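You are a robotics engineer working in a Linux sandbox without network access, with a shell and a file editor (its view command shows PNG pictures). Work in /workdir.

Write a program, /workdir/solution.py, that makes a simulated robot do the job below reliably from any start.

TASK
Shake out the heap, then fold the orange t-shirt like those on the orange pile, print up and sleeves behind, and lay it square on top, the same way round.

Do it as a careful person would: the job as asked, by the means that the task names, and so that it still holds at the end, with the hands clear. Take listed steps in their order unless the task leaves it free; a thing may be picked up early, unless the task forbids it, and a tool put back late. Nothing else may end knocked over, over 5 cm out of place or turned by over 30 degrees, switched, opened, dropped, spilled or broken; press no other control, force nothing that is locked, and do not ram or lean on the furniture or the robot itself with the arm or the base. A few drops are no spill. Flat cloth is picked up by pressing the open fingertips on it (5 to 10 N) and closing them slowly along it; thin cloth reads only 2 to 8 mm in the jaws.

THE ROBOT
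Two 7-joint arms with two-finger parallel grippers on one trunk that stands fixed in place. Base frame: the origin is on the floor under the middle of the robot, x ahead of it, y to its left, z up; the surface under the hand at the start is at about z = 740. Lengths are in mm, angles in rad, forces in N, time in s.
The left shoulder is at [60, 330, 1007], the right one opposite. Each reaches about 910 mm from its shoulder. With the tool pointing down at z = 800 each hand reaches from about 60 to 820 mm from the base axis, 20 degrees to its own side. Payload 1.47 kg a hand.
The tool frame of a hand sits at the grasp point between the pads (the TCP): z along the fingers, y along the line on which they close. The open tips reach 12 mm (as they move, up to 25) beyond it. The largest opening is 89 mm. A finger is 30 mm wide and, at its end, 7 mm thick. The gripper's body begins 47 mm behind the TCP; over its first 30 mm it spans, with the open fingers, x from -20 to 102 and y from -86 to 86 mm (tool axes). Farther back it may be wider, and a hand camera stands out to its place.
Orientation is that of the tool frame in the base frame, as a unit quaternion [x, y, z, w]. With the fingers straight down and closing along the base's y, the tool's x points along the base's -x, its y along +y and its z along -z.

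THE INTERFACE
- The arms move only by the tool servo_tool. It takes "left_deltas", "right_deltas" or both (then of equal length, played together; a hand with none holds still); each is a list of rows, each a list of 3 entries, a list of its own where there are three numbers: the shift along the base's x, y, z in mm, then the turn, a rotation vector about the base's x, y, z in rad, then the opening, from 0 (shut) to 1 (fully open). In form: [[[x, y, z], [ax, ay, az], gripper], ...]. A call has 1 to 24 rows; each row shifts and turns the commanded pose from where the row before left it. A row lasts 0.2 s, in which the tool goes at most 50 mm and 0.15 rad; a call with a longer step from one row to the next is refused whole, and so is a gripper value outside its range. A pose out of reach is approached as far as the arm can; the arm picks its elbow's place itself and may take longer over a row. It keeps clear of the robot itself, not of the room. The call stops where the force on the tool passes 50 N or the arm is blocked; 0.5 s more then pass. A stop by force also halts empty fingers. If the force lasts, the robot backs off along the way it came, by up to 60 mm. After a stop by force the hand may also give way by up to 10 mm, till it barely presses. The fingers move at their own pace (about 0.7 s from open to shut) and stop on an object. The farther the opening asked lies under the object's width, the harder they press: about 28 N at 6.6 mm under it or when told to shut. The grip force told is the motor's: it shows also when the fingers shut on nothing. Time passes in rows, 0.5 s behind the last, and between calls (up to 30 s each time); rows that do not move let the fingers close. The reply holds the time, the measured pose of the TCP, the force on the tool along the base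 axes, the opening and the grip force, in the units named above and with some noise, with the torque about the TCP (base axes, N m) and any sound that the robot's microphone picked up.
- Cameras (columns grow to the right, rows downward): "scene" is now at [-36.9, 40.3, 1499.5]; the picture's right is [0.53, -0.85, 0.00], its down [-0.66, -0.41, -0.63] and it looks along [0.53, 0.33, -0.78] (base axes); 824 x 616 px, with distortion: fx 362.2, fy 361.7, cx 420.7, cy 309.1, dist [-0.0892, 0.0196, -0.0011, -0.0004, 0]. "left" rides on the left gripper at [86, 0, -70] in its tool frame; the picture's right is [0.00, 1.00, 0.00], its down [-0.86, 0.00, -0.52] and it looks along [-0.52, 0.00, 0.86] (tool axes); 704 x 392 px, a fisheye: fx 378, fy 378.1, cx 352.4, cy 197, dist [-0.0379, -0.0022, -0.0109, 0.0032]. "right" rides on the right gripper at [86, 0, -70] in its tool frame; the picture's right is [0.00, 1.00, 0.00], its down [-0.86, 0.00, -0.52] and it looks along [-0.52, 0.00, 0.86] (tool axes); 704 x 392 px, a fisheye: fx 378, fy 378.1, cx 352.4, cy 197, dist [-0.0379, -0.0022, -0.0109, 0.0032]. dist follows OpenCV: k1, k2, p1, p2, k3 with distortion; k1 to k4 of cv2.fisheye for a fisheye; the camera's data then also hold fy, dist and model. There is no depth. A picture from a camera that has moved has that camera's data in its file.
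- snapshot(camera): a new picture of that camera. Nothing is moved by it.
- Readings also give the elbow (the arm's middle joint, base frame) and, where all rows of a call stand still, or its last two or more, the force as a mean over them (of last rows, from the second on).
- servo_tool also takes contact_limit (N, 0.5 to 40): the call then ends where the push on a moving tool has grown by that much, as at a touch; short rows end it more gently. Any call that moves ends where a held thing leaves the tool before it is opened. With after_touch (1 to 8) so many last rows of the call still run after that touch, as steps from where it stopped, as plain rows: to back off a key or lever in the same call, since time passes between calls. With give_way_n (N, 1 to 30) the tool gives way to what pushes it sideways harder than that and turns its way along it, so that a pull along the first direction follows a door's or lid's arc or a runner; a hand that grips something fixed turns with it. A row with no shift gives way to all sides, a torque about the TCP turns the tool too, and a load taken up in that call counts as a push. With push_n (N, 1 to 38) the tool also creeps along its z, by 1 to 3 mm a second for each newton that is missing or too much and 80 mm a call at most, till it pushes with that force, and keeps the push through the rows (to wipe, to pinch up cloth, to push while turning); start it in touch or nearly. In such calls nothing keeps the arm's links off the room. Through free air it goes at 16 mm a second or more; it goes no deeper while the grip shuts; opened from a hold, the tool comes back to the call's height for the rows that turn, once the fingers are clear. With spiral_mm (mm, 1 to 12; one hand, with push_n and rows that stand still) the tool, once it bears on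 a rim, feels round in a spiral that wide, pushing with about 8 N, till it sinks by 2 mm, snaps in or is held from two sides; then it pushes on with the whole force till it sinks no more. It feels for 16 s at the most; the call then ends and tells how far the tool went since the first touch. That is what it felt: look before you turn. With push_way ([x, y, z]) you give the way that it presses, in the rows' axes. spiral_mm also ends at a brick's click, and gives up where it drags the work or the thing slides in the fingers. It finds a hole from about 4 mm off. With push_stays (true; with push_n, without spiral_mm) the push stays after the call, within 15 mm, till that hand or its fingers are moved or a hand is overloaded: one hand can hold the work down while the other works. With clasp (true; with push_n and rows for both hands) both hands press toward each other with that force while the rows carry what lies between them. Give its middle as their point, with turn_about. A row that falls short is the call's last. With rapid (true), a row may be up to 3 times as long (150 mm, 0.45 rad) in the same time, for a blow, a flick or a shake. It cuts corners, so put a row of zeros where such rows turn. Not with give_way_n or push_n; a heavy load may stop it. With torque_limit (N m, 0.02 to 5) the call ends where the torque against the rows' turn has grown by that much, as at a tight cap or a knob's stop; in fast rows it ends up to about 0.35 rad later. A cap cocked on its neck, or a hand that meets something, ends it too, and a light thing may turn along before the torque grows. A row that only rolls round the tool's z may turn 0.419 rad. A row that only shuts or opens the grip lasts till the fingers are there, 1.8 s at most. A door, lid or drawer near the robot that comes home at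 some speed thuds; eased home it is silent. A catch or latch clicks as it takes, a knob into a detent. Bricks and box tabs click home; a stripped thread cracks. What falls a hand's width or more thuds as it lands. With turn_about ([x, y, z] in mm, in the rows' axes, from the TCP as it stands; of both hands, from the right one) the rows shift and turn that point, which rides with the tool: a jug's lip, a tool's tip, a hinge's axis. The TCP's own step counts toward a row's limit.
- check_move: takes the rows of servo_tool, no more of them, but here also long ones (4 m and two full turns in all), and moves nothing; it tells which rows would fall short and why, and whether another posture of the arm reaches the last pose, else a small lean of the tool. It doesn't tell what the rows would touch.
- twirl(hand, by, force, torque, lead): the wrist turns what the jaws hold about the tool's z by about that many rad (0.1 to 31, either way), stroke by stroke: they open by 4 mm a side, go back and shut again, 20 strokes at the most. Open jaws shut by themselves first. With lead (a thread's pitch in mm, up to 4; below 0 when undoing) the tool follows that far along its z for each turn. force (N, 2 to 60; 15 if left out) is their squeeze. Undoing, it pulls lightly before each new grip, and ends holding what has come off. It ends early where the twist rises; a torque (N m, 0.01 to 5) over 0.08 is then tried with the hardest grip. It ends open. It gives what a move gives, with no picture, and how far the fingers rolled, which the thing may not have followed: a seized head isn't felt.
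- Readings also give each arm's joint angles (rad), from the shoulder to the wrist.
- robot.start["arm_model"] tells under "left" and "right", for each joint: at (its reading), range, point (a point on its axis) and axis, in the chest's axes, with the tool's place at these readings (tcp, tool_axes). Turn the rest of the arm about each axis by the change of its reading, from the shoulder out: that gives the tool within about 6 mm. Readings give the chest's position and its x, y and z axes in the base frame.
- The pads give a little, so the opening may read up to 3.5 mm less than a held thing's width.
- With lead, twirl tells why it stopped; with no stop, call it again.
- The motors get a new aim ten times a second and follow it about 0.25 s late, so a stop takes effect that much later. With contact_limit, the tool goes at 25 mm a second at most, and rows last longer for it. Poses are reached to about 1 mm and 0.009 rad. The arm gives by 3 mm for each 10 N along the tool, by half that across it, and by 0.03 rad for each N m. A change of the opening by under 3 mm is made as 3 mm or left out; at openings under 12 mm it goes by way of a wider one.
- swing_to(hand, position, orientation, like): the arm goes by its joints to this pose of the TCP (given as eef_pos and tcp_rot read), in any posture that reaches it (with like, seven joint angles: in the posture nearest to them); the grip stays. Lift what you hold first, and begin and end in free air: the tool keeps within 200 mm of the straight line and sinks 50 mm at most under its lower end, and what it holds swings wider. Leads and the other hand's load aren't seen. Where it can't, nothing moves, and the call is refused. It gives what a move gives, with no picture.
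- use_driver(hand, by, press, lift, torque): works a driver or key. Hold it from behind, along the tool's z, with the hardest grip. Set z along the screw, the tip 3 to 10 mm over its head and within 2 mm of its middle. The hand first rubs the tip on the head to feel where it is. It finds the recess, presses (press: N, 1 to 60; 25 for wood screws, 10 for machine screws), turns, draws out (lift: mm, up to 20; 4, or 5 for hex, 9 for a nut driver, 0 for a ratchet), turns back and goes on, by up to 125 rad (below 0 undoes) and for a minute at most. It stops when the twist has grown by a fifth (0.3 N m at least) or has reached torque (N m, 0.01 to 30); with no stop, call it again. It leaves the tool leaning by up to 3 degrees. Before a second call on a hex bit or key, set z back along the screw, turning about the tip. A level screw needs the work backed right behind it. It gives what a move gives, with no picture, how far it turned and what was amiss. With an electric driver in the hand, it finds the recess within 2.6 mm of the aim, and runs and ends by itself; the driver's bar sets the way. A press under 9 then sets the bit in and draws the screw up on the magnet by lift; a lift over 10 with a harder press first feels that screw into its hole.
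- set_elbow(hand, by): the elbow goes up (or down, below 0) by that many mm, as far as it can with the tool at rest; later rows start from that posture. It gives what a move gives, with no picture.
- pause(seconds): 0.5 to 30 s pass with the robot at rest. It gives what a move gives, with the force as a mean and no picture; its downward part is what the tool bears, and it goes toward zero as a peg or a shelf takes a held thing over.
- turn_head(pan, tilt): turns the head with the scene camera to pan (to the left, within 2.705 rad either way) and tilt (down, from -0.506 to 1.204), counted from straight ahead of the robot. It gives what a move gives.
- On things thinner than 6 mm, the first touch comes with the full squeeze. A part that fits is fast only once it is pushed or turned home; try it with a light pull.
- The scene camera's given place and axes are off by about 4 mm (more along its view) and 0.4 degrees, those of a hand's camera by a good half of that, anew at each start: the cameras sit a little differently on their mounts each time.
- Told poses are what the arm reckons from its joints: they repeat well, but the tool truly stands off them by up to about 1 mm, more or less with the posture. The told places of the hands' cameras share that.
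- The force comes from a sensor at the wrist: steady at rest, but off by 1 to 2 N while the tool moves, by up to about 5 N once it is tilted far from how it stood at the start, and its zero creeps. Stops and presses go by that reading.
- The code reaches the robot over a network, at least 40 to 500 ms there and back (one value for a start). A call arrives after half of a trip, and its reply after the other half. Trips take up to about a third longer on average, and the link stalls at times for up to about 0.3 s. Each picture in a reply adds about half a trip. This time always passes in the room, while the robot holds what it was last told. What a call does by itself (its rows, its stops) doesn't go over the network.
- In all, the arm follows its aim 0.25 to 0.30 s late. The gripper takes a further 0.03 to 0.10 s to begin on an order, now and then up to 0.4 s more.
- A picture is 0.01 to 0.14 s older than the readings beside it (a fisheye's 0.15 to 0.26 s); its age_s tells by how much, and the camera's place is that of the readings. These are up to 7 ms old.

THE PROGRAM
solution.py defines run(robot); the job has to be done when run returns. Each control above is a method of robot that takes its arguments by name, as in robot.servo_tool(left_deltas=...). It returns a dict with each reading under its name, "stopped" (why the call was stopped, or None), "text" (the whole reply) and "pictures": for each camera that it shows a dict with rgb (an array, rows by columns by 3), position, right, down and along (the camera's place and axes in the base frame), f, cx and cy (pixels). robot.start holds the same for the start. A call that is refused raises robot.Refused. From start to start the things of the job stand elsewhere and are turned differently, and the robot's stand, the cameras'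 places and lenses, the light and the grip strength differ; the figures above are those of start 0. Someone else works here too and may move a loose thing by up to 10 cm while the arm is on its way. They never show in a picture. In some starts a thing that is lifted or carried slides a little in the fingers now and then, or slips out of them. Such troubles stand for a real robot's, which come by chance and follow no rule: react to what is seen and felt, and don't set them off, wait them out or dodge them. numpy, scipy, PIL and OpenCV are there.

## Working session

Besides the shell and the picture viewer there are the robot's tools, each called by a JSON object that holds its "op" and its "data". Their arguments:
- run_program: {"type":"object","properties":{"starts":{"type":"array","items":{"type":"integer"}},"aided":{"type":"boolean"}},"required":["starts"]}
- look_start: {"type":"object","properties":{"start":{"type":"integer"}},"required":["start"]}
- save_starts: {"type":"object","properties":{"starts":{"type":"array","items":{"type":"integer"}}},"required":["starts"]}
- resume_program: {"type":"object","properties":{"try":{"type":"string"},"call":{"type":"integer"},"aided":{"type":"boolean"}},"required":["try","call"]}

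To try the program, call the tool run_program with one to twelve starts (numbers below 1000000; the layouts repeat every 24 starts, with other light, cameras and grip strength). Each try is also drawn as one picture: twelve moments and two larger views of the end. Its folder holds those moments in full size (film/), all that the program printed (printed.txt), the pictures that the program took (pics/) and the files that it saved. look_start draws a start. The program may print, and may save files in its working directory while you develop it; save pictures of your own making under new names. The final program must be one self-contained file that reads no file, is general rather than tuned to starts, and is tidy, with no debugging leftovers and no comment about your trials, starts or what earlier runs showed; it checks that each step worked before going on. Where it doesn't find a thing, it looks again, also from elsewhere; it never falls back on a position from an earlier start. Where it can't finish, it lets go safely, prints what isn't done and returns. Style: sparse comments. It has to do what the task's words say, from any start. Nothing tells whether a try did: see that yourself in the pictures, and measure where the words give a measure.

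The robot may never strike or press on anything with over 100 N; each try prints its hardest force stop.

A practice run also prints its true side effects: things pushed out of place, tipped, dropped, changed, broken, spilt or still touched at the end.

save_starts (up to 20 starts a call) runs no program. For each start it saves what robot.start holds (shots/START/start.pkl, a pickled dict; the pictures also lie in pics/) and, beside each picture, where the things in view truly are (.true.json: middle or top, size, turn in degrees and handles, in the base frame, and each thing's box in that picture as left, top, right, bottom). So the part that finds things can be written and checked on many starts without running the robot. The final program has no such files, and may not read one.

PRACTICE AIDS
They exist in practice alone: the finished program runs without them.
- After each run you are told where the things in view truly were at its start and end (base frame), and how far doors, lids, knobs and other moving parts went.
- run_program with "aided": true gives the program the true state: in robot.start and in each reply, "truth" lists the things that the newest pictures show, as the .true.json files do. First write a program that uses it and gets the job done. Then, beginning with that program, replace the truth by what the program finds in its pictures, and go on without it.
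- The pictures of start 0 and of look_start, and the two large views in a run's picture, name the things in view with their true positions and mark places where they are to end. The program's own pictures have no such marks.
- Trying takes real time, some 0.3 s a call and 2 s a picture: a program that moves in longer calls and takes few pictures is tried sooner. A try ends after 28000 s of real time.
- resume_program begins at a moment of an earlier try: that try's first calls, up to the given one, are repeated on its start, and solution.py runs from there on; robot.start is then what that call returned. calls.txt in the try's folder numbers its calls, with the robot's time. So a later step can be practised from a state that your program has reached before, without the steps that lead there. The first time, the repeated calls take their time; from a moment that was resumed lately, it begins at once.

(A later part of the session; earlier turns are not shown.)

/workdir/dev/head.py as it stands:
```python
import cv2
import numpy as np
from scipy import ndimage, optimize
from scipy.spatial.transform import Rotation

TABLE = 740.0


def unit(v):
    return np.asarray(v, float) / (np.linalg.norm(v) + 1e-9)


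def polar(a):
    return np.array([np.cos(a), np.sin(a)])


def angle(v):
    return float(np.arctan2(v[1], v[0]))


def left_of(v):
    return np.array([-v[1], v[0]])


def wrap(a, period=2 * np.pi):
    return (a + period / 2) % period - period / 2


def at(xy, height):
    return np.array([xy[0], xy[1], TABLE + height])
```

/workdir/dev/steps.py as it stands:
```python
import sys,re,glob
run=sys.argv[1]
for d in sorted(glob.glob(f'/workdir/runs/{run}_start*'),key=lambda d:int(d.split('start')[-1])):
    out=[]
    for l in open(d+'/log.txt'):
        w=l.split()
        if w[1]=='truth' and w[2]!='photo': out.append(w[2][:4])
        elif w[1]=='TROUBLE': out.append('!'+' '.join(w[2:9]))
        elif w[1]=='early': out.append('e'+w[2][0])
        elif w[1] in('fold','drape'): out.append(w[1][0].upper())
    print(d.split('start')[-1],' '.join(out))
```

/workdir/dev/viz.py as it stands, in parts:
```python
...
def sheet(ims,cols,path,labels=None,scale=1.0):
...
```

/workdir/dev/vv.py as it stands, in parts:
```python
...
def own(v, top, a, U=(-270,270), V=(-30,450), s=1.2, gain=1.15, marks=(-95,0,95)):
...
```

```bash
cd /workdir/dev; cat job.py
```

```text
# The flat shirt's outline: across from its middle line, and down from the collar's tips.
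LENGTH = 426.0
HALF = np.array([[0, 12], [52, 0], [140, 42], [243, 110], [196, 187], [160, 173], [158, LENGTH]])
SHIRT = np.vstack([HALF, HALF[:0:-1] * [-1, 1]])
SIDES = dict(zip(HANDS, (1, -1)))
PILE = 42.0
POSTURE = [-0.7, -0.7, 0.1, 2.2, 0.4, 1.2, -0.6]
P = dict(hold=130, crease=92, hem=86, hemv=360, tipv=105, roll=0.0, toe=0, bite=0.34, drag=10, high=275, low=200, back=-5, end=10, endgap=20, dv=40)


class Job:
    def __init__(self, robot):
        self.robot = robot
        self.arms = Arms(robot)
        self.centre = np.array([470.0, 380.0])
        self.held_at = None

    def look(self, xy=None, height=560.0):
        """Two pictures from one place over xy, which between them see past the fingers."""
        xy = self.centre if xy is None else xy
        rest = make_pose('right', [300, -250, 1050], 0.6, PINCH)
        pictures = []
        for lean in (0.56, 0.16):
            pose = np.array([*at(xy, height), 0, lean, 0, 1])
            pose[:3] -= rotation(pose).apply([86, 0, -70])
            while stretch('left', pose[:3], pose[4:6]) > REACH:
                pose[:3] -= 10 * unit(pose[:3] - SHOULDER['left'])
            self.arms.go({'left': [pose, pose], 'right': [rest, rest]}, step=100, rapid=True)
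            if abs(self.arms.reply['left_joint angles'][2]) > 1.2:
                self.arms.swing('left', pose, POSTURE)
            pictures.append(self.robot.snapshot(camera='left')['pictures']['left'])
        return pictures

    def survey(self):
        """Find the heap, the pile and the free part of the bench."""
        for shift in ((0, 0), (0, -180), (60, 120), (-80, -320)):
            self.view = top_view(self.look(self.centre + shift))
            cloth, self.ink = cloth_mask(self.view)
            found = blobs(cloth)
            piles = [b for b in found if pile_like(b, self.ink)]
            heaps = [b for b in found if not pile_like(b, self.ink)]
            if piles and heaps:
                break
        else:
            raise Trouble('the heap or the pile is not in view')
        self.pile = GRID[piles[0]].mean(0)
        self.shirt, self.line = heaps[0], outline(heaps[0])
        bare, self.things = bench(self.view, cloth, self.shirt)
        bare |= self.shirt
        row, col = (int(c) for c in ndimage.center_of_mass(self.shirt))
        near, far = run_around(bare[max(0, row - 130):row + 130].mean(0) > 0.55, col)
        right, left = run_around(bare[:, near:far].mean(1) > 0.35, row)
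        self.bench = np.zeros_like(bare)
        self.bench[right:left, near:far] = True
        self.near, self.far = GRID[0, near, 0], GRID[0, far, 0]
        self.measure_room()
        self.centre = np.array([(self.near + self.far) / 2 - 20, (self.left + self.right) / 2])
        note('survey', self.near, self.far, self.right, self.left)

    def measure_room(self):
        free = self.bench & ~self.things
        self.room, self.clear = signed_distance(free), signed_distance(~self.things)
        first, last = (int((self.near + x - ORIGIN[0]) / MM) for x in (20, 420))
        rows, _ = ndimage.label(free[:, first:last].all(1))
        ys = GRID[rows == np.argmax(np.bincount(rows)[1:]) + 1, 0, 1]
        self.right, self.left = ys[0], ys[-1]

    def see_shirt(self):
        self.view = top_view(self.look())
        cloth, self.ink = cloth_mask(self.view)
        found = blobs(cloth)
        piles = [b for b in found if pile_like(b, self.ink) and np.linalg.norm(GRID[b].mean(0) - self.pile) < 160]
        others = [b for b in found if not any(b is pile for pile in piles)]
        if piles and others:
            self.pile = GRID[piles[0]].mean(0)
            bare, things = bench(self.view, cloth, others[0])
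            self.things = morph(self.things & ~bare, cv2.MORPH_OPEN, 6) | things
            self.measure_room()
        else:
            others = blobs(cloth & (self.clear > 0), 3000)
        if not others:
            raise Trouble('the shirt is not in view')
        self.shirt, self.line = others[0], outline(others[0])

    def lay_trailing(self, height):
        """Lay down what hangs from the left hand so that its lowest tip trails on the right."""
        end = np.array([self.near + 210, min(self.left - 30, self.right + 600)])
        start = end - np.array([0.18, 1.12]) * height
        self.arms.go({'left': [hover('left', start, height, 0), hover('left', start + [0, 15], height, 0)]})
        self.arms.go({'left': [hover('left', end - [0, 25], 20, 0), hover('left', end, 10, 0)]}, step=42)
        self.arms.release(['left'], (0, 20))
        self.held_at = end

    def shake_heap(self):
        xy = GRID[self.shirt].mean(0)
        grip = hover('left', xy, 45, 0, 0.5)
        self.arms.go({'left': [changed(grip, (0, 0, 110)), grip]})
        self.arms.go({'left': changed(grip, opening=0)})
        if not self.arms.holds('left'):
            raise Trouble('the heap was missed')
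        self.arms.go({'left': hover('left', xy, 400, 0)})
        high = self.arms.pose['left'].copy()
        low = changed(high, (0, 0, -80))
        self.arms.go({'left': [low, low, high, high, low, low, high, high]}, step=140, rapid=True)
        self.lay_trailing(380)

    def farthest(self, place):
        return np.argmax(np.linalg.norm(self.line - place, axis=1) * (sample(self.clear, self.line) > 25))

    def tip(self, k):
        """A point of the outline, and the way from there into the cloth."""
        around = self.line[np.arange(k - 15, k + 16) % len(self.line)]
        return self.line[k], unit(around.mean(0) - self.line[k])

    def take(self, edges, thickness=5.0, bite=PINCH):
        """Pinch the cloth's edge, given for each hand as a point and the way into the cloth."""
        empty = list(edges)
        for extra in (0, 0.15):
            poses = {hand: pinch_pose(hand, edges[hand][0] + (44 * (bite + extra) - 6) * edges[hand][1],
                                      angle(edges[hand][1]), bite + extra) for hand in empty}
            empty = self.arms.pinch(poses, {hand: 6 * edges[hand][1] for hand in empty}, thickness)
            if not empty:
                return
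            self.arms.release(empty)
        raise Trouble('the pinch is empty')

    def hang(self, k):
        self.take({'left': self.tip(k)})
        self.arms.go({'left': hover('left', self.arms.tip('left'), 300, 0)})
        self.lay_trailing(520)

    def grip(self):
        """The middle between the hands, the angle from right to left, their distance and how each is turned."""
        left, right = (self.arms.tip(hand) for hand in HANDS)
        across = angle(left - right)
        return (left + right) / 2, across, np.linalg.norm(left - right), {h: self.arms.pose[h][3] - across for h in HANDS}

    @staticmethod
    def carry(middle, across, width, gap, turns):
        return {hand: hover(hand, middle + side * width / 2 * polar(across), gap, across + turns[hand])
                for hand, side in SIDES.items()}

    def glide(self, *stations, **options):
        return self.arms.go({hand: [poses[hand] for poses in stations] for hand in HANDS}, **options)

    def ends(self):
        """The held end of the trailed shirt, and the hem's apex at its other end, away from the collar."""
        last = self.farthest(self.held_at)
        first = self.farthest(self.line[last])
        axis = unit(self.line[last] - self.line[first])
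        along, aside = np.array([axis, left_of(axis)]) @ (self.line - self.line[first]).T
        bend = np.where((along > 45) & (along < 150), bends(self.line, 9), 0)
        collars = [c for c in find_collars(self.line) if c['error'] < 1.3 and c['width'] > 80]
        if bend.min() < -0.8:
            side = np.sign(wrap(first - np.argmin(bend), len(self.line)))
        elif collars:
            side = -np.sign((collars[0]['middle'] - self.line[first]) @ left_of(axis))
        else:
            side = np.sign(left_of(axis)[0])
        for k in np.argsort(-(along + 1.4 * side * aside)):
            xy = self.line[k]
            if (along[k] > 0.75 * along[last] and sample(self.room, xy[None])[0] > 5
                    and touching('right', xy + 10 * polar(outward('right', xy)), outward('right', xy)) is not None):
                return {'left': self.tip(first), 'right': self.tip(k)}
        raise Trouble('the trailing end is out of reach')

    def spread_diagonal(self):
        self.take(self.ends())
        middle, across, width, turns = self.grip()
        start = np.array([max(self.near + 20, 250), self.right + 50 + width / 2])
        end = start + [360, 0]
        self.glide(self.carry(middle, across, width, 120, turns), self.carry(start, np.pi / 2, width + 10, 330, turns))
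        note('diagonal', width)
        self.glide(self.carry(end - [25, 0], np.pi / 2, width + 10, 25, turns),
                   self.carry(end, np.pi / 2, width + 10, 10, turns), step=42)
        self.arms.release(HANDS, (15, 0))
        self.held_at = end - [0, width / 2]

    def find_collar(self, straight=60):
        for collar in find_collars(self.line):
            note('collar', collar['width'], collar['dip'], collar['error'], [s[1:] for s in collar['sides']])
            if collar['error'] < 1.3 and collar['width'] > 80 and min(s[2] for s in collar['sides']) >= straight:
                return collar
        return None

    def face_up(self, collar):
        strength = neckline_depth(self.view, collar)
        chest = np.linalg.norm(GRID[self.ink] - collar['middle'] - 125 * collar['frame'][1], axis=1) < 50
        note('face', strength, chest.sum() * MM ** 2)
        return strength > 0.028 or chest.sum() * MM ** 2 > 400

    def nearest(self, place):
        return np.argmin(np.linalg.norm(self.line - place, axis=1))

    def shoulders(self, collar):
        """The shoulder edges for the two hands, and whether the print would face the robot once they are lifted."""
        across, down = collar['frame']
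        edges = []
        for side, (end, _, _) in zip((-1, 1), collar['sides']):
            tip = collar['middle'] + side * across * collar['width'] / 2
            along = unit(end - tip)
            edges.append((self.line[self.nearest(tip + P['hold'] * along)], side * left_of(along)))
        edges.sort(key=lambda edge: -(edge[0] @ polar(1.1)))
        top_faces_robot = down @ left_of(edges[0][0] - edges[1][0]) > 0
        return dict(zip(HANDS, edges)), top_faces_robot == self.face_up(collar)

    def sleeve_beyond(self, collar, shoulder):
        across, down = collar['frame']
        return self.nearest(collar['middle'] + np.sign((shoulder - collar['middle']) @ across) * 265 * across + 110 * down)

    def plan_flat(self, width):
        """Where on the free table two hands can lay the shirt: the collar's middle and the way to the hem."""
        best = (-np.inf, None, None)
        edge = np.vstack([np.linspace(a, b, 4, endpoint=False) for a, b in zip(SHIRT, np.roll(SHIRT, -1, 0))])
        xs, ys = np.meshgrid(np.arange(self.near, self.near + 160, 10), np.arange(self.right + 150, self.left - 150, 10))
        tops = np.stack([xs.ravel(), ys.ravel()], 1)
        for way in np.radians(np.arange(-30, 16, 5)):
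            down = polar(way)
            spots = tops[:, None] + edge @ np.array([left_of(down), down])
            for top, room, clear in zip(tops, sample(self.room, spots).min(1), sample(self.clear, spots).min(1)):
                right = top - left_of(down) * width / 2
                ends = [at(right + 35 * down, 30), at(right + 420 * down, 340)]
                slack = min(REACH - stretch('right', p, polar(outward('right', p)) * t) for p, t in zip(ends, (0.75, 1.1)))
                score = (2 * min(room, 25) + min(clear, 60) + min(slack, 0) + 0.1 * min(slack, 60) - 20 * abs(way)
                         + 0.3 * min(top[0], 270))
                if score > best[0]:
                    best = (score, top, down, room, clear, slack)
        note('plan', best)
        return best[1:3]

    def lay_by_shoulders(self, collar, edges):
        self.take(edges, 4)
        middle, across, width, turns = self.grip()
        held = (middle - collar['middle']) @ collar['frame'][1]
        top, way = self.plan_flat(width)
        end = top + (held - 5) * way
        hanging = LENGTH - held

        def station(ahead, gap):
            return self.carry(end + ahead * way, angle(way) + np.pi / 2, width + 8, gap, turns)

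        self.glide(self.carry(middle, across, width, 150, turns), station(hanging + 25, hanging + 35), step=45)
        note('shoulders', width, held)
        self.glide(station(hanging - 35, hanging - 5), station(25, 25), station(0, 8), step=42)
        self.arms.release(HANDS, -15 * way)
        self.held_at = end

    def set_frame(self, collar):
        """The shirt's own axes: from the collar's middle toward the middle of its lower body."""
        self.top = collar['middle']
        points = GRID[self.shirt] - self.top
        lower = points[points @ collar['frame'][1] > 215]
        down = unit(lower.mean(0)) if len(lower) else collar['frame'][1]
        self.frame = np.array([left_of(down), down])

    @property
    def own(self):
        return (self.line - self.top) @ self.frame.T

    def place(self, u, v):
        return self.top + np.array([u, v]) @ self.frame

    def edge_at(self, side, v):
        own = self.own
        return (side * own[np.abs(own[:, 1] - v) < 6, 0]).max(initial=0)

    def lies_flat(self, collar):
        """Whether the shirt lies open, print down, with its collar toward the robot."""
        self.set_frame(collar)
        own = self.own
        sides = [self.edge_at(side, v) for side in (1, -1) for v in (215, 260, 305)]
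        sleeves = [(side * own[own[:, 1] < 215, 0]).max() for side in (1, -1)]
        hem = own[np.abs(own[:, 0]) < 60, 1].max()
        skew = angle(self.frame @ collar['frame'][1]) - np.pi / 2
        note('flat', sides, sleeves, hem, skew, angle(self.frame[1]))
        return (130 < min(sides) and max(sides) < 185 and min(sleeves) > 200 and hem > LENGTH - 35 and abs(skew) < 0.15
                and self.frame[1, 0] > 0.75 and not self.face_up(collar))

    def sleeve_tip(self, side):
        own = self.own
        return own[np.argmax(np.where(own[:, 1] < 230, own @ (polar(0.1) * [side, 1]), 0))]

    def fold_over(self, side, edge, crease, level, stack):
        """Turn the edge over the crease to that level of the shirt, and brush it flat on leaving."""
        way = -side * self.frame[0]
        self.take({'left': (self.place(*edge), way)}, 4, P['bite'])
        start, heading = self.arms.tip('left'), self.arms.pose['left'][3]
        reach = (self.top - start) @ way - crease
        rise = (level - edge[1]) * self.frame[1]
        twist = 2 * wrap(angle(self.frame[1]) - heading, np.pi)
        note('fold', side, edge, reach, twist)

        def pose(along, gap, share=1.0, opening=0.0):
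            return hover('left', start + along * way + share * rise, gap, heading + share * twist, opening,
                         -share * P['roll'] * way)

        self.arms.go({'left': [pose(0.25 * reach, 0.4 * reach + 3, 0.1), pose(0.9 * reach, 0.8 * reach + 3, 0.45),
                               pose(1.5 * reach, 0.55 * reach + stack / 2, 0.8), pose(2 * reach, stack)]}, step=25)
        if not self.arms.holds('left'):
            raise Trouble('the edge slipped')
        self.arms.go({'left': [pose(2 * reach + along, stack + up, opening=0.22)
                               for along, up in ((0, -1), (1, -1), (30, 12), (45, 80))]}, step=30)

    def refresh(self):
        self.see_shirt()
        note('edges', 1, self.top, *[[int(self.edge_at(side, v)) for v in range(40, 420, 40)] for side in (1, -1)], STATE['truth']['top_z'])

    def fold_sides(self):
        for side, stack in ((1, 11), (-1, 19)):
            self.fold_over(side, (side * self.edge_at(side, P['hemv']), P['hemv']), P['hem'], P['hemv'], 9)
            self.refresh()
            self.fold_over(side, self.sleeve_tip(side) + [0, 4], P['crease'], P['tipv'], stack)
            self.refresh()

    def see_pile(self):
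        view = top_view(self.look(self.pile, 480), PILE - 8)
        cloth, ink = cloth_mask(view)
        pile = min(blobs(cloth), key=lambda b: np.linalg.norm(GRID[b].mean(0) - self.pile))
        centre, size, turn = cv2.minAreaRect(outline(pile).astype(np.float32))
        self.pile, self.pile_way = np.array(centre), polar(wrap(np.radians(turn), np.pi / 2))
        note('pile', self.pile, size, np.degrees(angle(self.pile_way)))

    def drape(self):
        across, down = self.frame

        def heading(hand, xy, way, toe=0.0):
            return outward(hand, xy) + np.clip(angle(way) + SIDES[hand] * (1.45 - toe) - outward(hand, xy), -2.75, 2.75)

        empty = list(HANDS)
        for deeper in (0, 8, 4):
            poses = {}
            for hand in empty:
                xy = self.place(SIDES[hand] * np.clip(self.edge_at(SIDES[hand], 55) - 10, 74, 84), P['dv'] + deeper)
                poses[hand] = touching(hand, xy, heading(hand, xy, down), 0.56, 0.2)
            if any(pose is None for pose in poses.values()):
                raise Trouble('the shoulders are out of reach')
            empty = self.arms.pinch(poses, {hand: 5 * down for hand in empty}, 7, 8, 2.3)
            if not empty:
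                break
            self.arms.release(empty)
        else:
            raise Trouble('the pinch is empty')
        middle, _, width, _ = self.grip()
        aside, held = self.frame @ (middle - self.top)
        hanging = LENGTH - held
        note('drape', width, aside, held)

        def station(xy, way, gap):
            poses = {}
            for hand, side in SIDES.items():
                spot = xy + side * (width + 6) / 2 * left_of(way)
                poses[hand] = hover(hand, spot, gap, heading(hand, spot, way, P['toe']), lean=-0.22 * side * left_of(way))
            return poses

        self.glide(station(middle + 15 * down, down, 50), station(middle + 130 * down, down, 220),
                   station(middle + 240 * down, down, hanging + 80), step=35)
        way = self.pile_way
        fold = self.pile - 111 * way + aside * left_of(way)

        def over(along, gap):
            return station(fold + along * way, way, PILE + gap)

        self.glide(over(175, hanging + 38), over(175, hanging + 20), step=30)
        photo(self.robot)
        self.glide(over(140, hanging - 15), over(P['drag'], P['high']), step=25)
        photo(self.robot)
        self.glide(over(P['back'], P['low']), step=25)
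        photo(self.robot)
        end = 222 - held + P['end']
        self.glide(over(end - 30, P['endgap'] + 30), over(end, P['endgap']), step=25)
        photo(self.robot)
        self.arms.go({hand: [changed(self.arms.pose[hand], (*(along * way), up), 0.25)
                             for along, up in ((2, 0), (4, 0), (35, 0), (55, 70))] for hand in HANDS}, step=30)

    def let_go(self):
        """Lay down whatever still hangs from a hand, and raise both hands."""
        holding = [hand for hand in HANDS if self.arms.holds(hand) and self.arms.pose[hand][6] < 0.05]
        free = {hand: changed(self.arms.pose[hand], (0, 0, max(0, TABLE + 130 - self.arms.pose[hand][2])), PINCH)
                for hand in HANDS if hand not in holding}
        if free:
            self.arms.go(free)
        if not holding:
            return
        if all(self.arms.pose[hand][2] < TABLE + 70 for hand in holding):
            return self.arms.release(holding)
        if holding == ['left']:
            self.arms.go({'right': make_pose('right', [300, -330, 1050], 0.3, PINCH)})
            self.arms.go({'left': hover('left', self.arms.tip('left'), 540, 0)})
            return self.lay_trailing(520)
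        if holding == ['right']:
            self.arms.go({'left': make_pose('left', [330, 560, 1150], 0.3, PINCH)})
            spot = np.array([self.near + 170, self.right + 170])
            turn = outward('right', spot)
            self.arms.go({'right': [hover('right', self.arms.tip('right'), 500, turn), hover('right', spot, 480, turn),
                                    hover('right', spot, 40, turn)]})
        else:
            middle, across, width, turns = self.grip()
            spot = np.array([self.near + 170, self.right + 60 + width / 2])
            self.glide(self.carry(middle, across, width, 470, turns), self.carry(spot + [120, 0], np.pi / 2, width, 470, turns),
                       self.carry(spot, np.pi / 2, width, 30, turns))
        self.arms.release(holding)
        self.held_at = self.arms.tip(holding[0])

    def open_out(self, last):
        """One step toward the flat shirt. Returns the step's name, or 'flat' when none is needed."""
        self.see_shirt()
        truth(last)
        collar = self.find_collar()
        if collar and last == 'shoulders' and self.lies_flat(collar):
            return 'flat'
        if collar and last in ('diagonal', 'shoulders'):
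            edges, print_faces_robot = self.shoulders(collar)
            if print_faces_robot:
                self.lay_by_shoulders(collar, edges)
                return 'shoulders'
            self.hang(self.sleeve_beyond(collar, edges['right'][0]))
            return 'hang'
        if last == 'hang':
            self.spread_diagonal()
            return 'diagonal'
        self.hang(self.farthest(self.line[self.farthest(self.held_at)] if last == 'diagonal' else self.held_at))
        return 'hang'
```

```bash
cd /workdir/dev; cat devhooks.py main1.py vary.py mk.sh vd.py vf.py; python3 vd.py 014 0,1,3,5,8,9 0.5
```

```text
import os, time, pickle
np.set_printoptions(suppress=True, precision=2, linewidth=200)
T0 = time.time(); STATE = {'t': 0}
START = int(os.getcwd().split('start')[-1].split('_')[0])
def fmt(a):
    if isinstance(a, (float, np.floating)): return f'{a:.3g}' if abs(a) < 100 else f'{a:.0f}'
    if isinstance(a, (list, tuple)): return '[' + ' '.join(fmt(x) for x in a) + ']'
    return str(a)
def note(*a):
    with open('log.txt', 'a') as f: f.write(f"{STATE['t']:.0f}/{time.time()-T0:.0f} " + ' '.join(fmt(x) for x in a) + '\n')
def truth(tag=''):
    t = STATE.get('truth')
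    if t: note('truth', tag, np.array(t['own_corners']).astype(int).tolist(), t['neck'], t['lies_open'], t['top_z'])
_read = Arms.read
def read(self, r):
    STATE['t'] = r['time']
    with open('calls.log', 'a') as f:
        f.write(f"{r['time']} {time.time()-T0:.0f} " + ' '.join(f"| {h[0]} {np.round(r[h+'_eef_pos']).astype(int)} q {np.round(r[h+'_joint angles'],1).tolist()} F {r[h+'_wrist_force']} w {r[h+'_gripper_width']} g {r[h+'_gripper_force']}" for h in HANDS) + f" {r['stopped'] or ''}\n")
    _read(self, r)
Arms.read = read
_top_view = top_view
def top_view(pictures, *a, **k):
    v = _top_view(pictures, *a, **k)
    STATE['n'] = STATE.get('n', 0) + 1
    cv2.imwrite(f"view{STATE['n']:02d}.png", np.clip(v, 0, 255).astype(np.uint8)[..., ::-1])
    note('view', STATE['n'])
    return v
LOOKS = True
def photo(robot, cam='scene'):
    r = robot.snapshot(camera=cam); truth('photo')
def restore(job, run):
    '''survey state from the first two hand pictures of an earlier try'''
    import glob, json
    from PIL import Image
    def load(p):
        c = {k: (np.array(v) if isinstance(v, list) else v) for k, v in json.load(open(p[:-3] + 'json')).items()}
        c['rgb'] = np.array(Image.open(p).convert('RGB')); return c
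    pics = [load(p) for p in sorted(glob.glob(f'/workdir/runs/{run}_start{START}/pics/*_left.png'))[1:3]]
    job.look = lambda *a: pics
    job.survey(); del job.look
def watch(robot):
    snap = robot.snapshot
    def snapshot(**k):
        r = snap(**k)
        for t in r.get('truth') or []:
            if t['name'] == 'orange t-shirt': STATE['truth'] = t
        return r
    robot.snapshot = snapshot


def run(robot):
    watch(robot)
    k=ORDER.index(START)
    P.update(VARY(k)); note('P',P)
    job=Job(robot)
    job.survey()
    robot.turn_head(pan=0.1,tilt=1.05)
    last='start'
    for n in range(9):
        try:
            if last=='start':
                job.shake_heap(); last='heap'
            else: last=job.open_out(last)
            if last=='flat':
                job.fold_sides(); job.see_pile(); job.drape(); break
        except Trouble as e:
            note('TROUBLE',e); job.let_go()
            if last=='flat': break
            if last=='start': job.see_shirt()
            else: last='lost'
    top_view(job.look(job.pile,480),PILE+15); truth('end')
ORDER=[0,1,3,5,8,9,10,14,16,17,19,23]
def VARY(k):
    return dict(zip(('crease','hem','hemv','tipv','toe','roll'),[(88,82,360,100,.3,0),(92,86,360,105,0,0),(84,80,360,105,0,0),(92,80,325,105,.3,0),(84,80,325,90,0,0),(92,86,360,90,.3,.3),(84,74,360,105,.3,.3),(88,82,300,100,0,0),(88,82,340,100,0,.3),(80,76,340,100,0,0),(88,82,340,100,.5,0),(88,82,340,80,0,0)][k]))
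#!/bin/bash
cd /workdir/dev; cat head.py motion.py vision.py job.py devhooks.py - > /workdir/solution.py; python3 -m py_compile /workdir/solution.py
import sys
from vv import *
def drape(run,starts,out='/tmp/v.png'):
    ims=[];lab=[]
    for s in starts:
        d=f'/workdir/runs/{run}_start{s}'
        L=[l.replace('[',' ').replace(']',' ').split() for l in open(d+'/log.txt')]
        pile=[w for w in L if w[1]=='pile'][-1]; c=np.array([float(pile[2]),float(pile[3])]); a=np.radians(float(pile[6]))
        fs=sorted(glob.glob(d+'/pics/*_scene.png'))[1:][-4:]
        for f in fs:
            p=load(f); q=at(c,200)-p['position']; z=q@p['along']
            u,v=p['f']*(q@p['right'])/z+p['cx'],p['f']*(q@p['down'])/z+p['cy']
            im=cv2.getRectSubPix(p['rgb'],(200,230),(float(u),float(v)+10))
            ims.append(cv2.resize(im,(300,345),interpolation=cv2.INTER_CUBIC)); lab.append(s)
        v=np.array(Image.open(sorted(glob.glob(d+'/view*.png'))[-1])).astype(np.float32)
        im=own(v,c,a,U=(-150,150),V=(-172,173),s=1.0,marks=())
        cv2.rectangle(im,(150-94,172-114),(150+94,172+114),(0,255,255),1)
        ims.append(im); lab.append(s)
    sheet(ims,5,out,lab,float(sys.argv[3]) if len(sys.argv)>3 else 1)
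if __name__=='__main__': drape(sys.argv[1],sys.argv[2].split(','))
import sys
from vv import *
def rows(run,starts,pick=None,s=2.4,U=(-270,270),out='/tmp/v.png'):
    R=[]
    for st in starts:
        d=f'/workdir/runs/{run}_start{st}'; n=0; seq=[]; top=None
        for l in open(d+'/log.txt'):
            w=l.replace('[',' ').replace(']',' ').split()
            if w[1]=='view': n=int(w[2])
            if w[1]=='flat': seq=[n]; a=float(w[-1]); top=None
            if w[1]=='edges':
                seq.append(n)
                if top is None: top=(float(w[3]),float(w[4]))
        if top is None: continue
        if pick: seq=[seq[k] for k in pick if -len(seq)<=k<len(seq)]
        ims=[own(f'{d}/view{k:02d}.png',top,a,U=U,s=s) for k in seq]
        for im,k in zip(ims,seq): cv2.putText(im,f'{st}:{k}',(2,12),0,0.4,(255,255,0),1)
        R.append(ims)
    c=max(len(r) for r in R)
    sheet([im for r in R for im in r+[np.zeros_like(r[0])]*(c-len(r))],c,out)
if __name__=='__main__':
    rows(sys.argv[1],sys.argv[2].split(','),[int(k) for k in sys.argv[3].split(',')] if len(sys.argv)>3 and sys.argv[3]!='all' else None, float(sys.argv[4]) if len(sys.argv)>4 else 2.4)
```

```bash
cd /workdir/dev; python3 vd.py 014 0,1,3,5,8,9 0.9; cp /tmp/v.png /tmp/v1.png;  python3 vd.py 014 10,14,16,17,23 0.9; cp /tmp/v.png /tmp/v2.png; python3 vf.py 014 0,1,3,5,8,9,10,14,16,17,19,23 4 1.6; cat vv.py
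```

```text
from viz import load, pics, sheet, Image, glob, os, re, json, pickle
exec(open('/workdir/dev/head.py').read()); exec(open('/workdir/dev/vision.py').read())
np.set_printoptions(suppress=True, precision=2, linewidth=200)
def px(p): return np.round((np.asarray(p)-ORIGIN)/MM).astype(np.int32)
def draw(view, lines=(), pts=(), centre=None, size=(560,700), gain=1.0):
    im=np.clip(view*gain,0,255).astype(np.uint8).copy()
    for l,c in lines: cv2.polylines(im,[px(l)],True,c,1)
    for p,c in pts: cv2.circle(im,tuple(int(a) for a in px(p)),4,c,1)
    if centre is not None:
        im=cv2.copyMakeBorder(im,300,300,300,300,cv2.BORDER_CONSTANT)
        c=px(centre)+300; a,b=int(size[0]/MM/2),int(size[1]/MM/2)
        im=im[c[1]-b:c[1]+b,c[0]-a:c[0]+a]
    return np.ascontiguousarray(im.transpose(1,0,2)[::-1,::-1])
def own(v, top, a, U=(-270,270), V=(-30,450), s=1.2, gain=1.15, marks=(-95,0,95)):
    if isinstance(v,str): v=np.array(Image.open(v)).astype(np.float32)
    UU,VV=np.meshgrid(np.arange(U[1],U[0],-s),np.arange(V[1],V[0],-s))
    P=np.array(top)+np.stack([UU,VV],-1)@np.array([left_of(polar(a)),polar(a)])
    im=np.clip(np.stack([sample(v[...,k],P) for k in range(3)],-1)*gain,0,255).astype(np.uint8)
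    for g in marks: im[::4,int((U[1]-g)/s)]=(0,255,255)
    for g in range(0,V[1],100): im[int((V[1]-g)/s),::4]=(0,255,255)
    return im
```

View /tmp/v1.png

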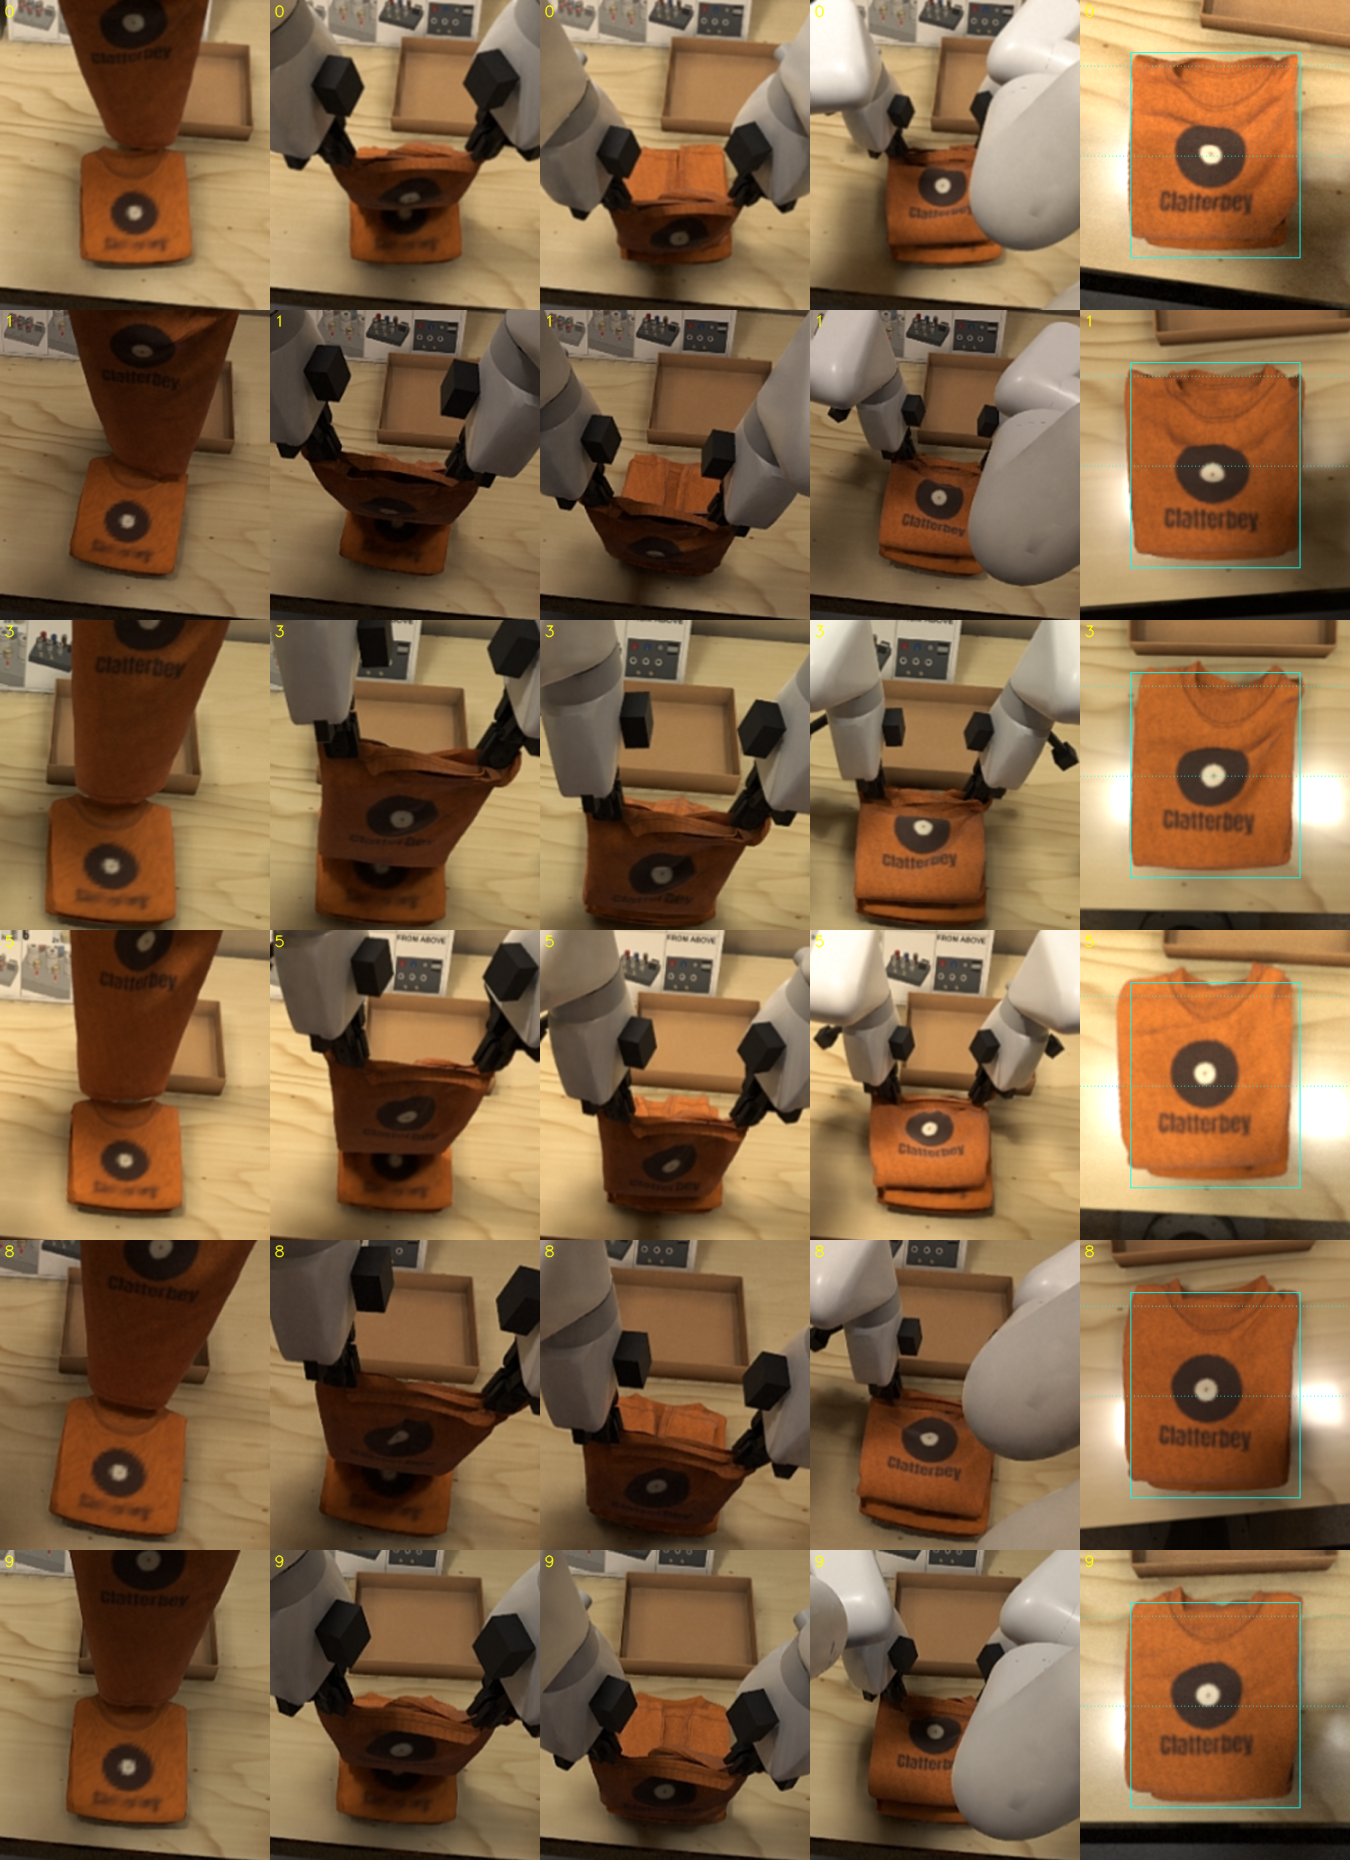

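View /tmp/v2.png

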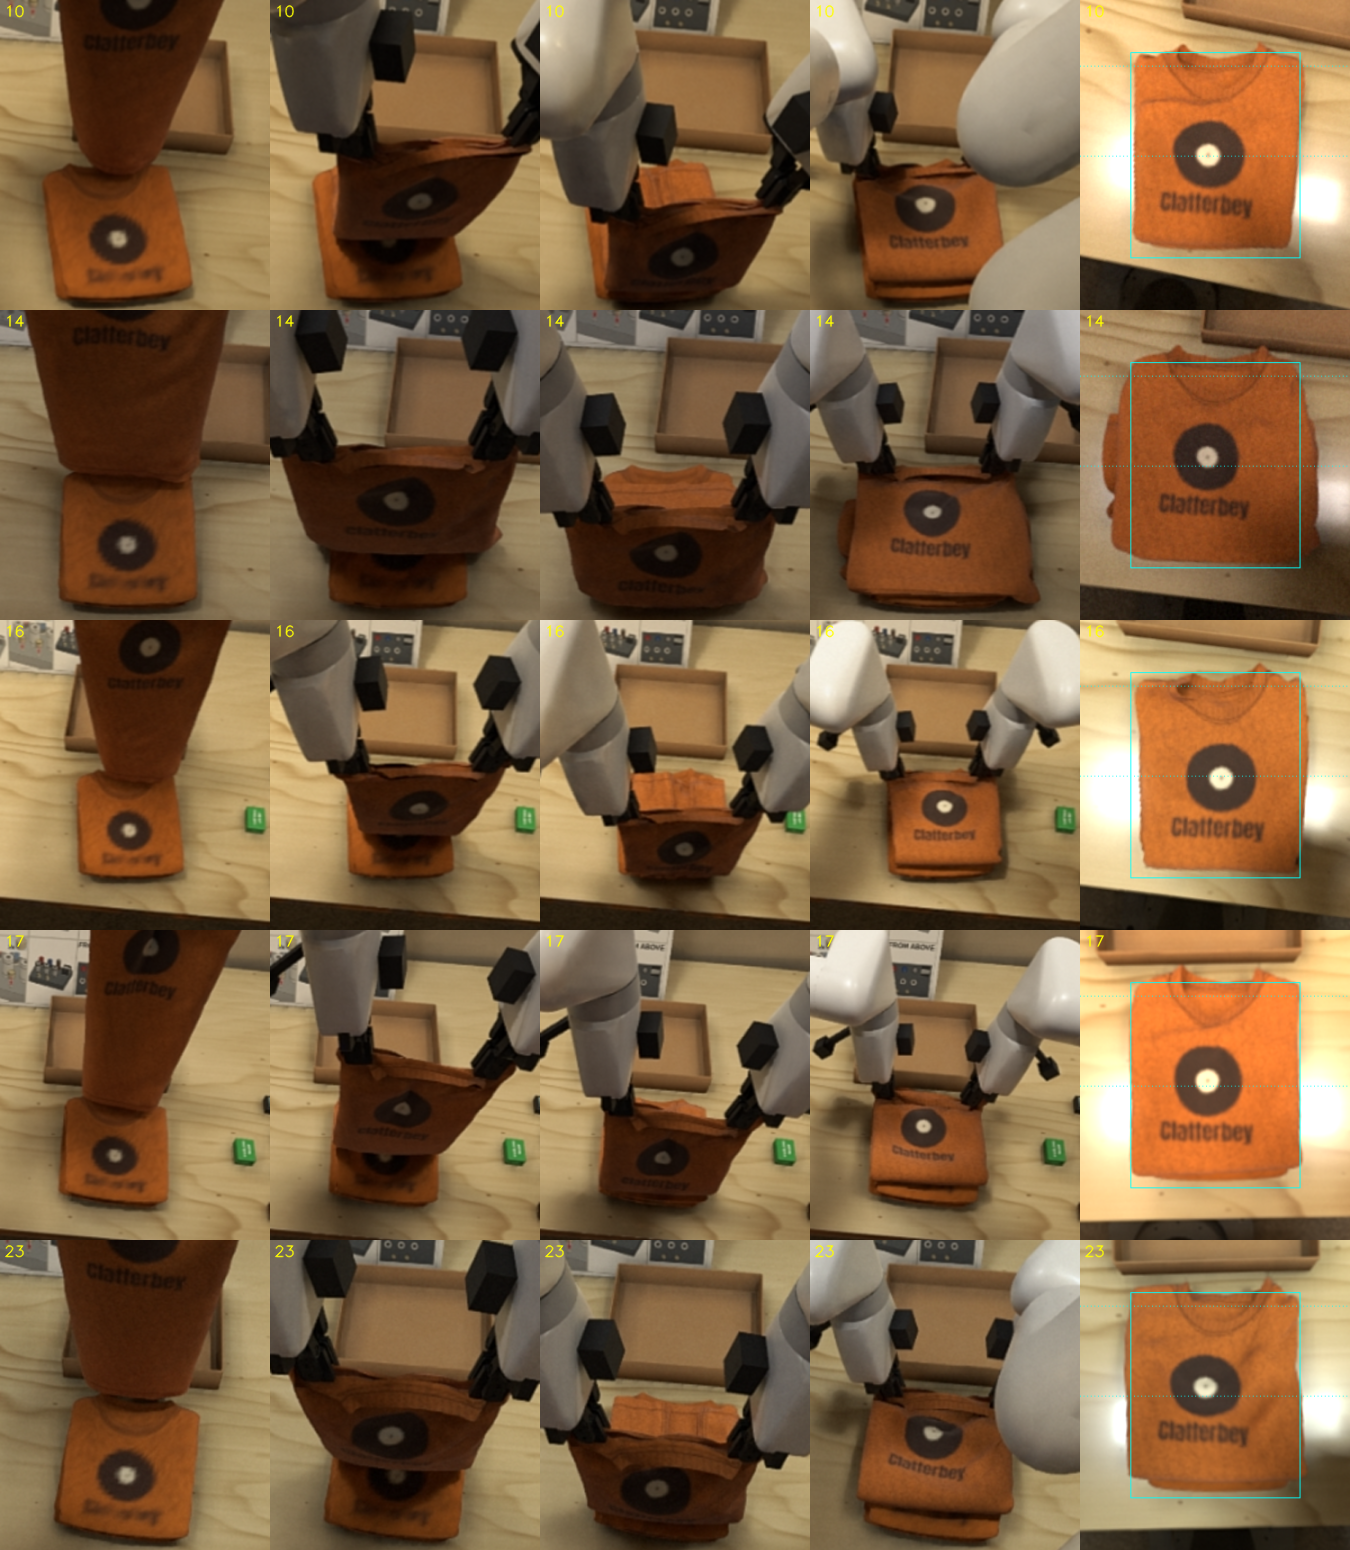

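```bash
cd /workdir/dev; python3 vf.py 014 0,1,3,5,8,9,10,14,16,17,19,23 0,4 2.0; tail -12 ../runs/014_start19/log.txt; tail -8 ../runs/014_start19/calls.log; python3 steps.py 014
```

```text
128/1014 fold -1 [-154 340] 56.7 0.000791
136/1069 view 8
136/1069 edges 1 [288.55 545.87] [102 98 94 90 90 88 83 82 81 80] [103 137 162 182 174 71 61 55 60 56] 792
141/1093 pinch [[2.9 13.2 4.3]]
141/1093 fold -1 [-182.81  171.82] 79.6 0.000791
150/1145 view 9
150/1145 edges 1 [288.55 545.87] [103 99 96 92 92 89 84 82 82 81] [102 93 78 76 75 69 63 57 60 55] 791
153/1152 view 10
153/1152 pile [395.12 115.46] [178 218] -5.64
153/1152 TROUBLE the shoulders are out of reach
157/1159 view 11
157/1159 truth end [[684 449 770] [592 404 761] [389 515 763] [363 490 753]] [300 540 742] 0.46 791
146.3 1136 | l [396 545 863] q [-0.3, -0.1, -0.3, 2.4, -0.0, 0.8, -0.9] F [-0.6, -0.3, 0.1] w 19.6 g 0.1 | r [ 301 -250 1050] q [-1.8, 1.1, 2.5, 2.4, -0.5, 1.7, 0.4] F [0.2, 0.1, 0.6] w 38.8 g 0.1 
148.2 1140 | l [ 455  523 1195] q [-0.2, -0.5, -0.3, 2.0, 0.2, 1.1, -0.5] F [-0.5, -0.4, 0.0] w 88.3 g 0.0 | r [ 300 -250 1050] q [-1.8, 1.1, 2.5, 2.4, -0.5, 1.7, 0.4] F [0.0, 0.0, 0.6] w 38.8 g 0.1 
149.5 1143 | l [ 416  525 1217] q [-0.3, -0.3, -0.2, 1.6, 0.0, 1.6, -0.5] F [-0.5, -0.2, -0.1] w 88.3 g 0.0 | r [ 300 -250 1050] q [-1.8, 1.1, 2.5, 2.4, -0.5, 1.7, 0.4] F [0.0, 0.0, 0.2] w 38.8 g 0.1 
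151.9 1147 | l [ 354  103 1114] q [-0.1, -0.9, 0.6, 2.4, 0.3, 1.1, 0.4] F [0.0, -0.2, -0.4] w 88.3 g 0.0 | r [ 300 -250 1049] q [-1.8, 1.1, 2.5, 2.4, -0.5, 1.7, 0.4] F [-0.3, 0.0, 0.4] w 38.8 g 0.1 
153.2 1150 | l [ 316  102 1138] q [-0.1, -0.7, 0.6, 2.1, 0.3, 1.5, 0.4] F [-0.3, -0.1, 0.2] w 88.3 g 0.0 | r [ 300 -250 1050] q [-1.8, 1.1, 2.5, 2.4, -0.5, 1.7, 0.4] F [0.0, -0.2, 0.7] w 38.8 g 0.0 
154.8 1153 | l [ 316  102 1138] q [-0.1, -0.7, 0.6, 2.1, 0.3, 1.5, 0.4] F [-0.2, -0.6, -0.1] w 40.5 g 0.2 | r [ 300 -250 1050] q [-1.8, 1.1, 2.5, 2.4, -0.5, 1.7, 0.4] F [0.2, -0.2, 0.6] w 38.8 g 0.1 
155.9 1155 | l [ 360  116 1115] q [-0.1, -0.9, 0.6, 2.4, 0.3, 1.1, 0.4] F [0.1, -0.7, 0.3] w 88.7 g 0.1 | r [ 300 -250 1050] q [-1.8, 1.1, 2.5, 2.4, -0.5, 1.7, 0.4] F [0.2, -0.2, 0.6] w 38.8 g 0.1 
157.3 1157 | l [ 321  115 1137] q [-0.1, -0.7, 0.5, 2.1, 0.3, 1.5, 0.4] F [-0.6, -0.3, -0.2] w 88.7 g 0.1 | r [ 300 -250 1050] q [-1.8, 1.1, 2.5, 2.4, -0.5, 1.7, 0.4] F [0.0, 0.1, 0.6] w 38.8 g 0.0 
0 heap hang diag hang diag shou F F F F D end
1 heap hang diag shou F F F F D end
3 heap hang diag shou F F F F D end
5 heap hang diag shou F F F F D end
8 heap hang diag shou F F F F D end
9 heap hang diag shou F F F F D end
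10 heap hang diag shou F F F F D end
14 heap hang diag shou F F F F D end
16 heap hang diag hang diag shou F F F F D end
17 heap hang diag shou F F F F D end
19 heap hang diag shou F F F F !the shoulders are out of reach end
23 heap hang diag hang diag shou F F F F D end
```

```bash
cd /workdir/dev; cat > vg.py <<'E'
import sys
from vv import *
def grid(run,starts,pick,cols,s=2.0,U=(-270,270),out='/tmp/v.png'):
    ims=[]
    for st in starts:
        d=f'/workdir/runs/{run}_start{st}'; n=0; seq=[]; top=None
        for l in open(d+'/log.txt'):
            w=l.replace('[',' ').replace(']',' ').split()
            if w[1]=='view': n=int(w[2])
            if w[1]=='flat': seq=[n]; a=float(w[-1]); top=None
            if w[1]=='edges':
                seq.append(n)
                if top is None: top=(float(w[3]),float(w[4]))
        if top is None: continue
        for k in pick:
            if -len(seq)<=k<len(seq):
                im=own(f'{d}/view{seq[k]:02d}.png',top,a,U=U,s=s); cv2.putText(im,f'{st}:{seq[k]}',(2,12),0,0.4,(255,255,0),1); ims.append(im)
    sheet(ims,cols,out)
if __name__=='__main__':
    w=int(sys.argv[6]) if len(sys.argv)>6 else 270
    grid(sys.argv[1],sys.argv[2].split(','),[int(k) for k in sys.argv[3].split(',')],int(sys.argv[4]),float(sys.argv[5]),(-w,w))
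E
python3 vg.py 014 0,1,3,5,8,9,10,14,16,17,19,23 4 6 1.15 140; cp /tmp/v.png /tmp/v1.png; python3 vg.py 014 0,1,3,5,8,9,10,14,16,17,19,23 0 4 1.6 270
```

```text
(no output)
```

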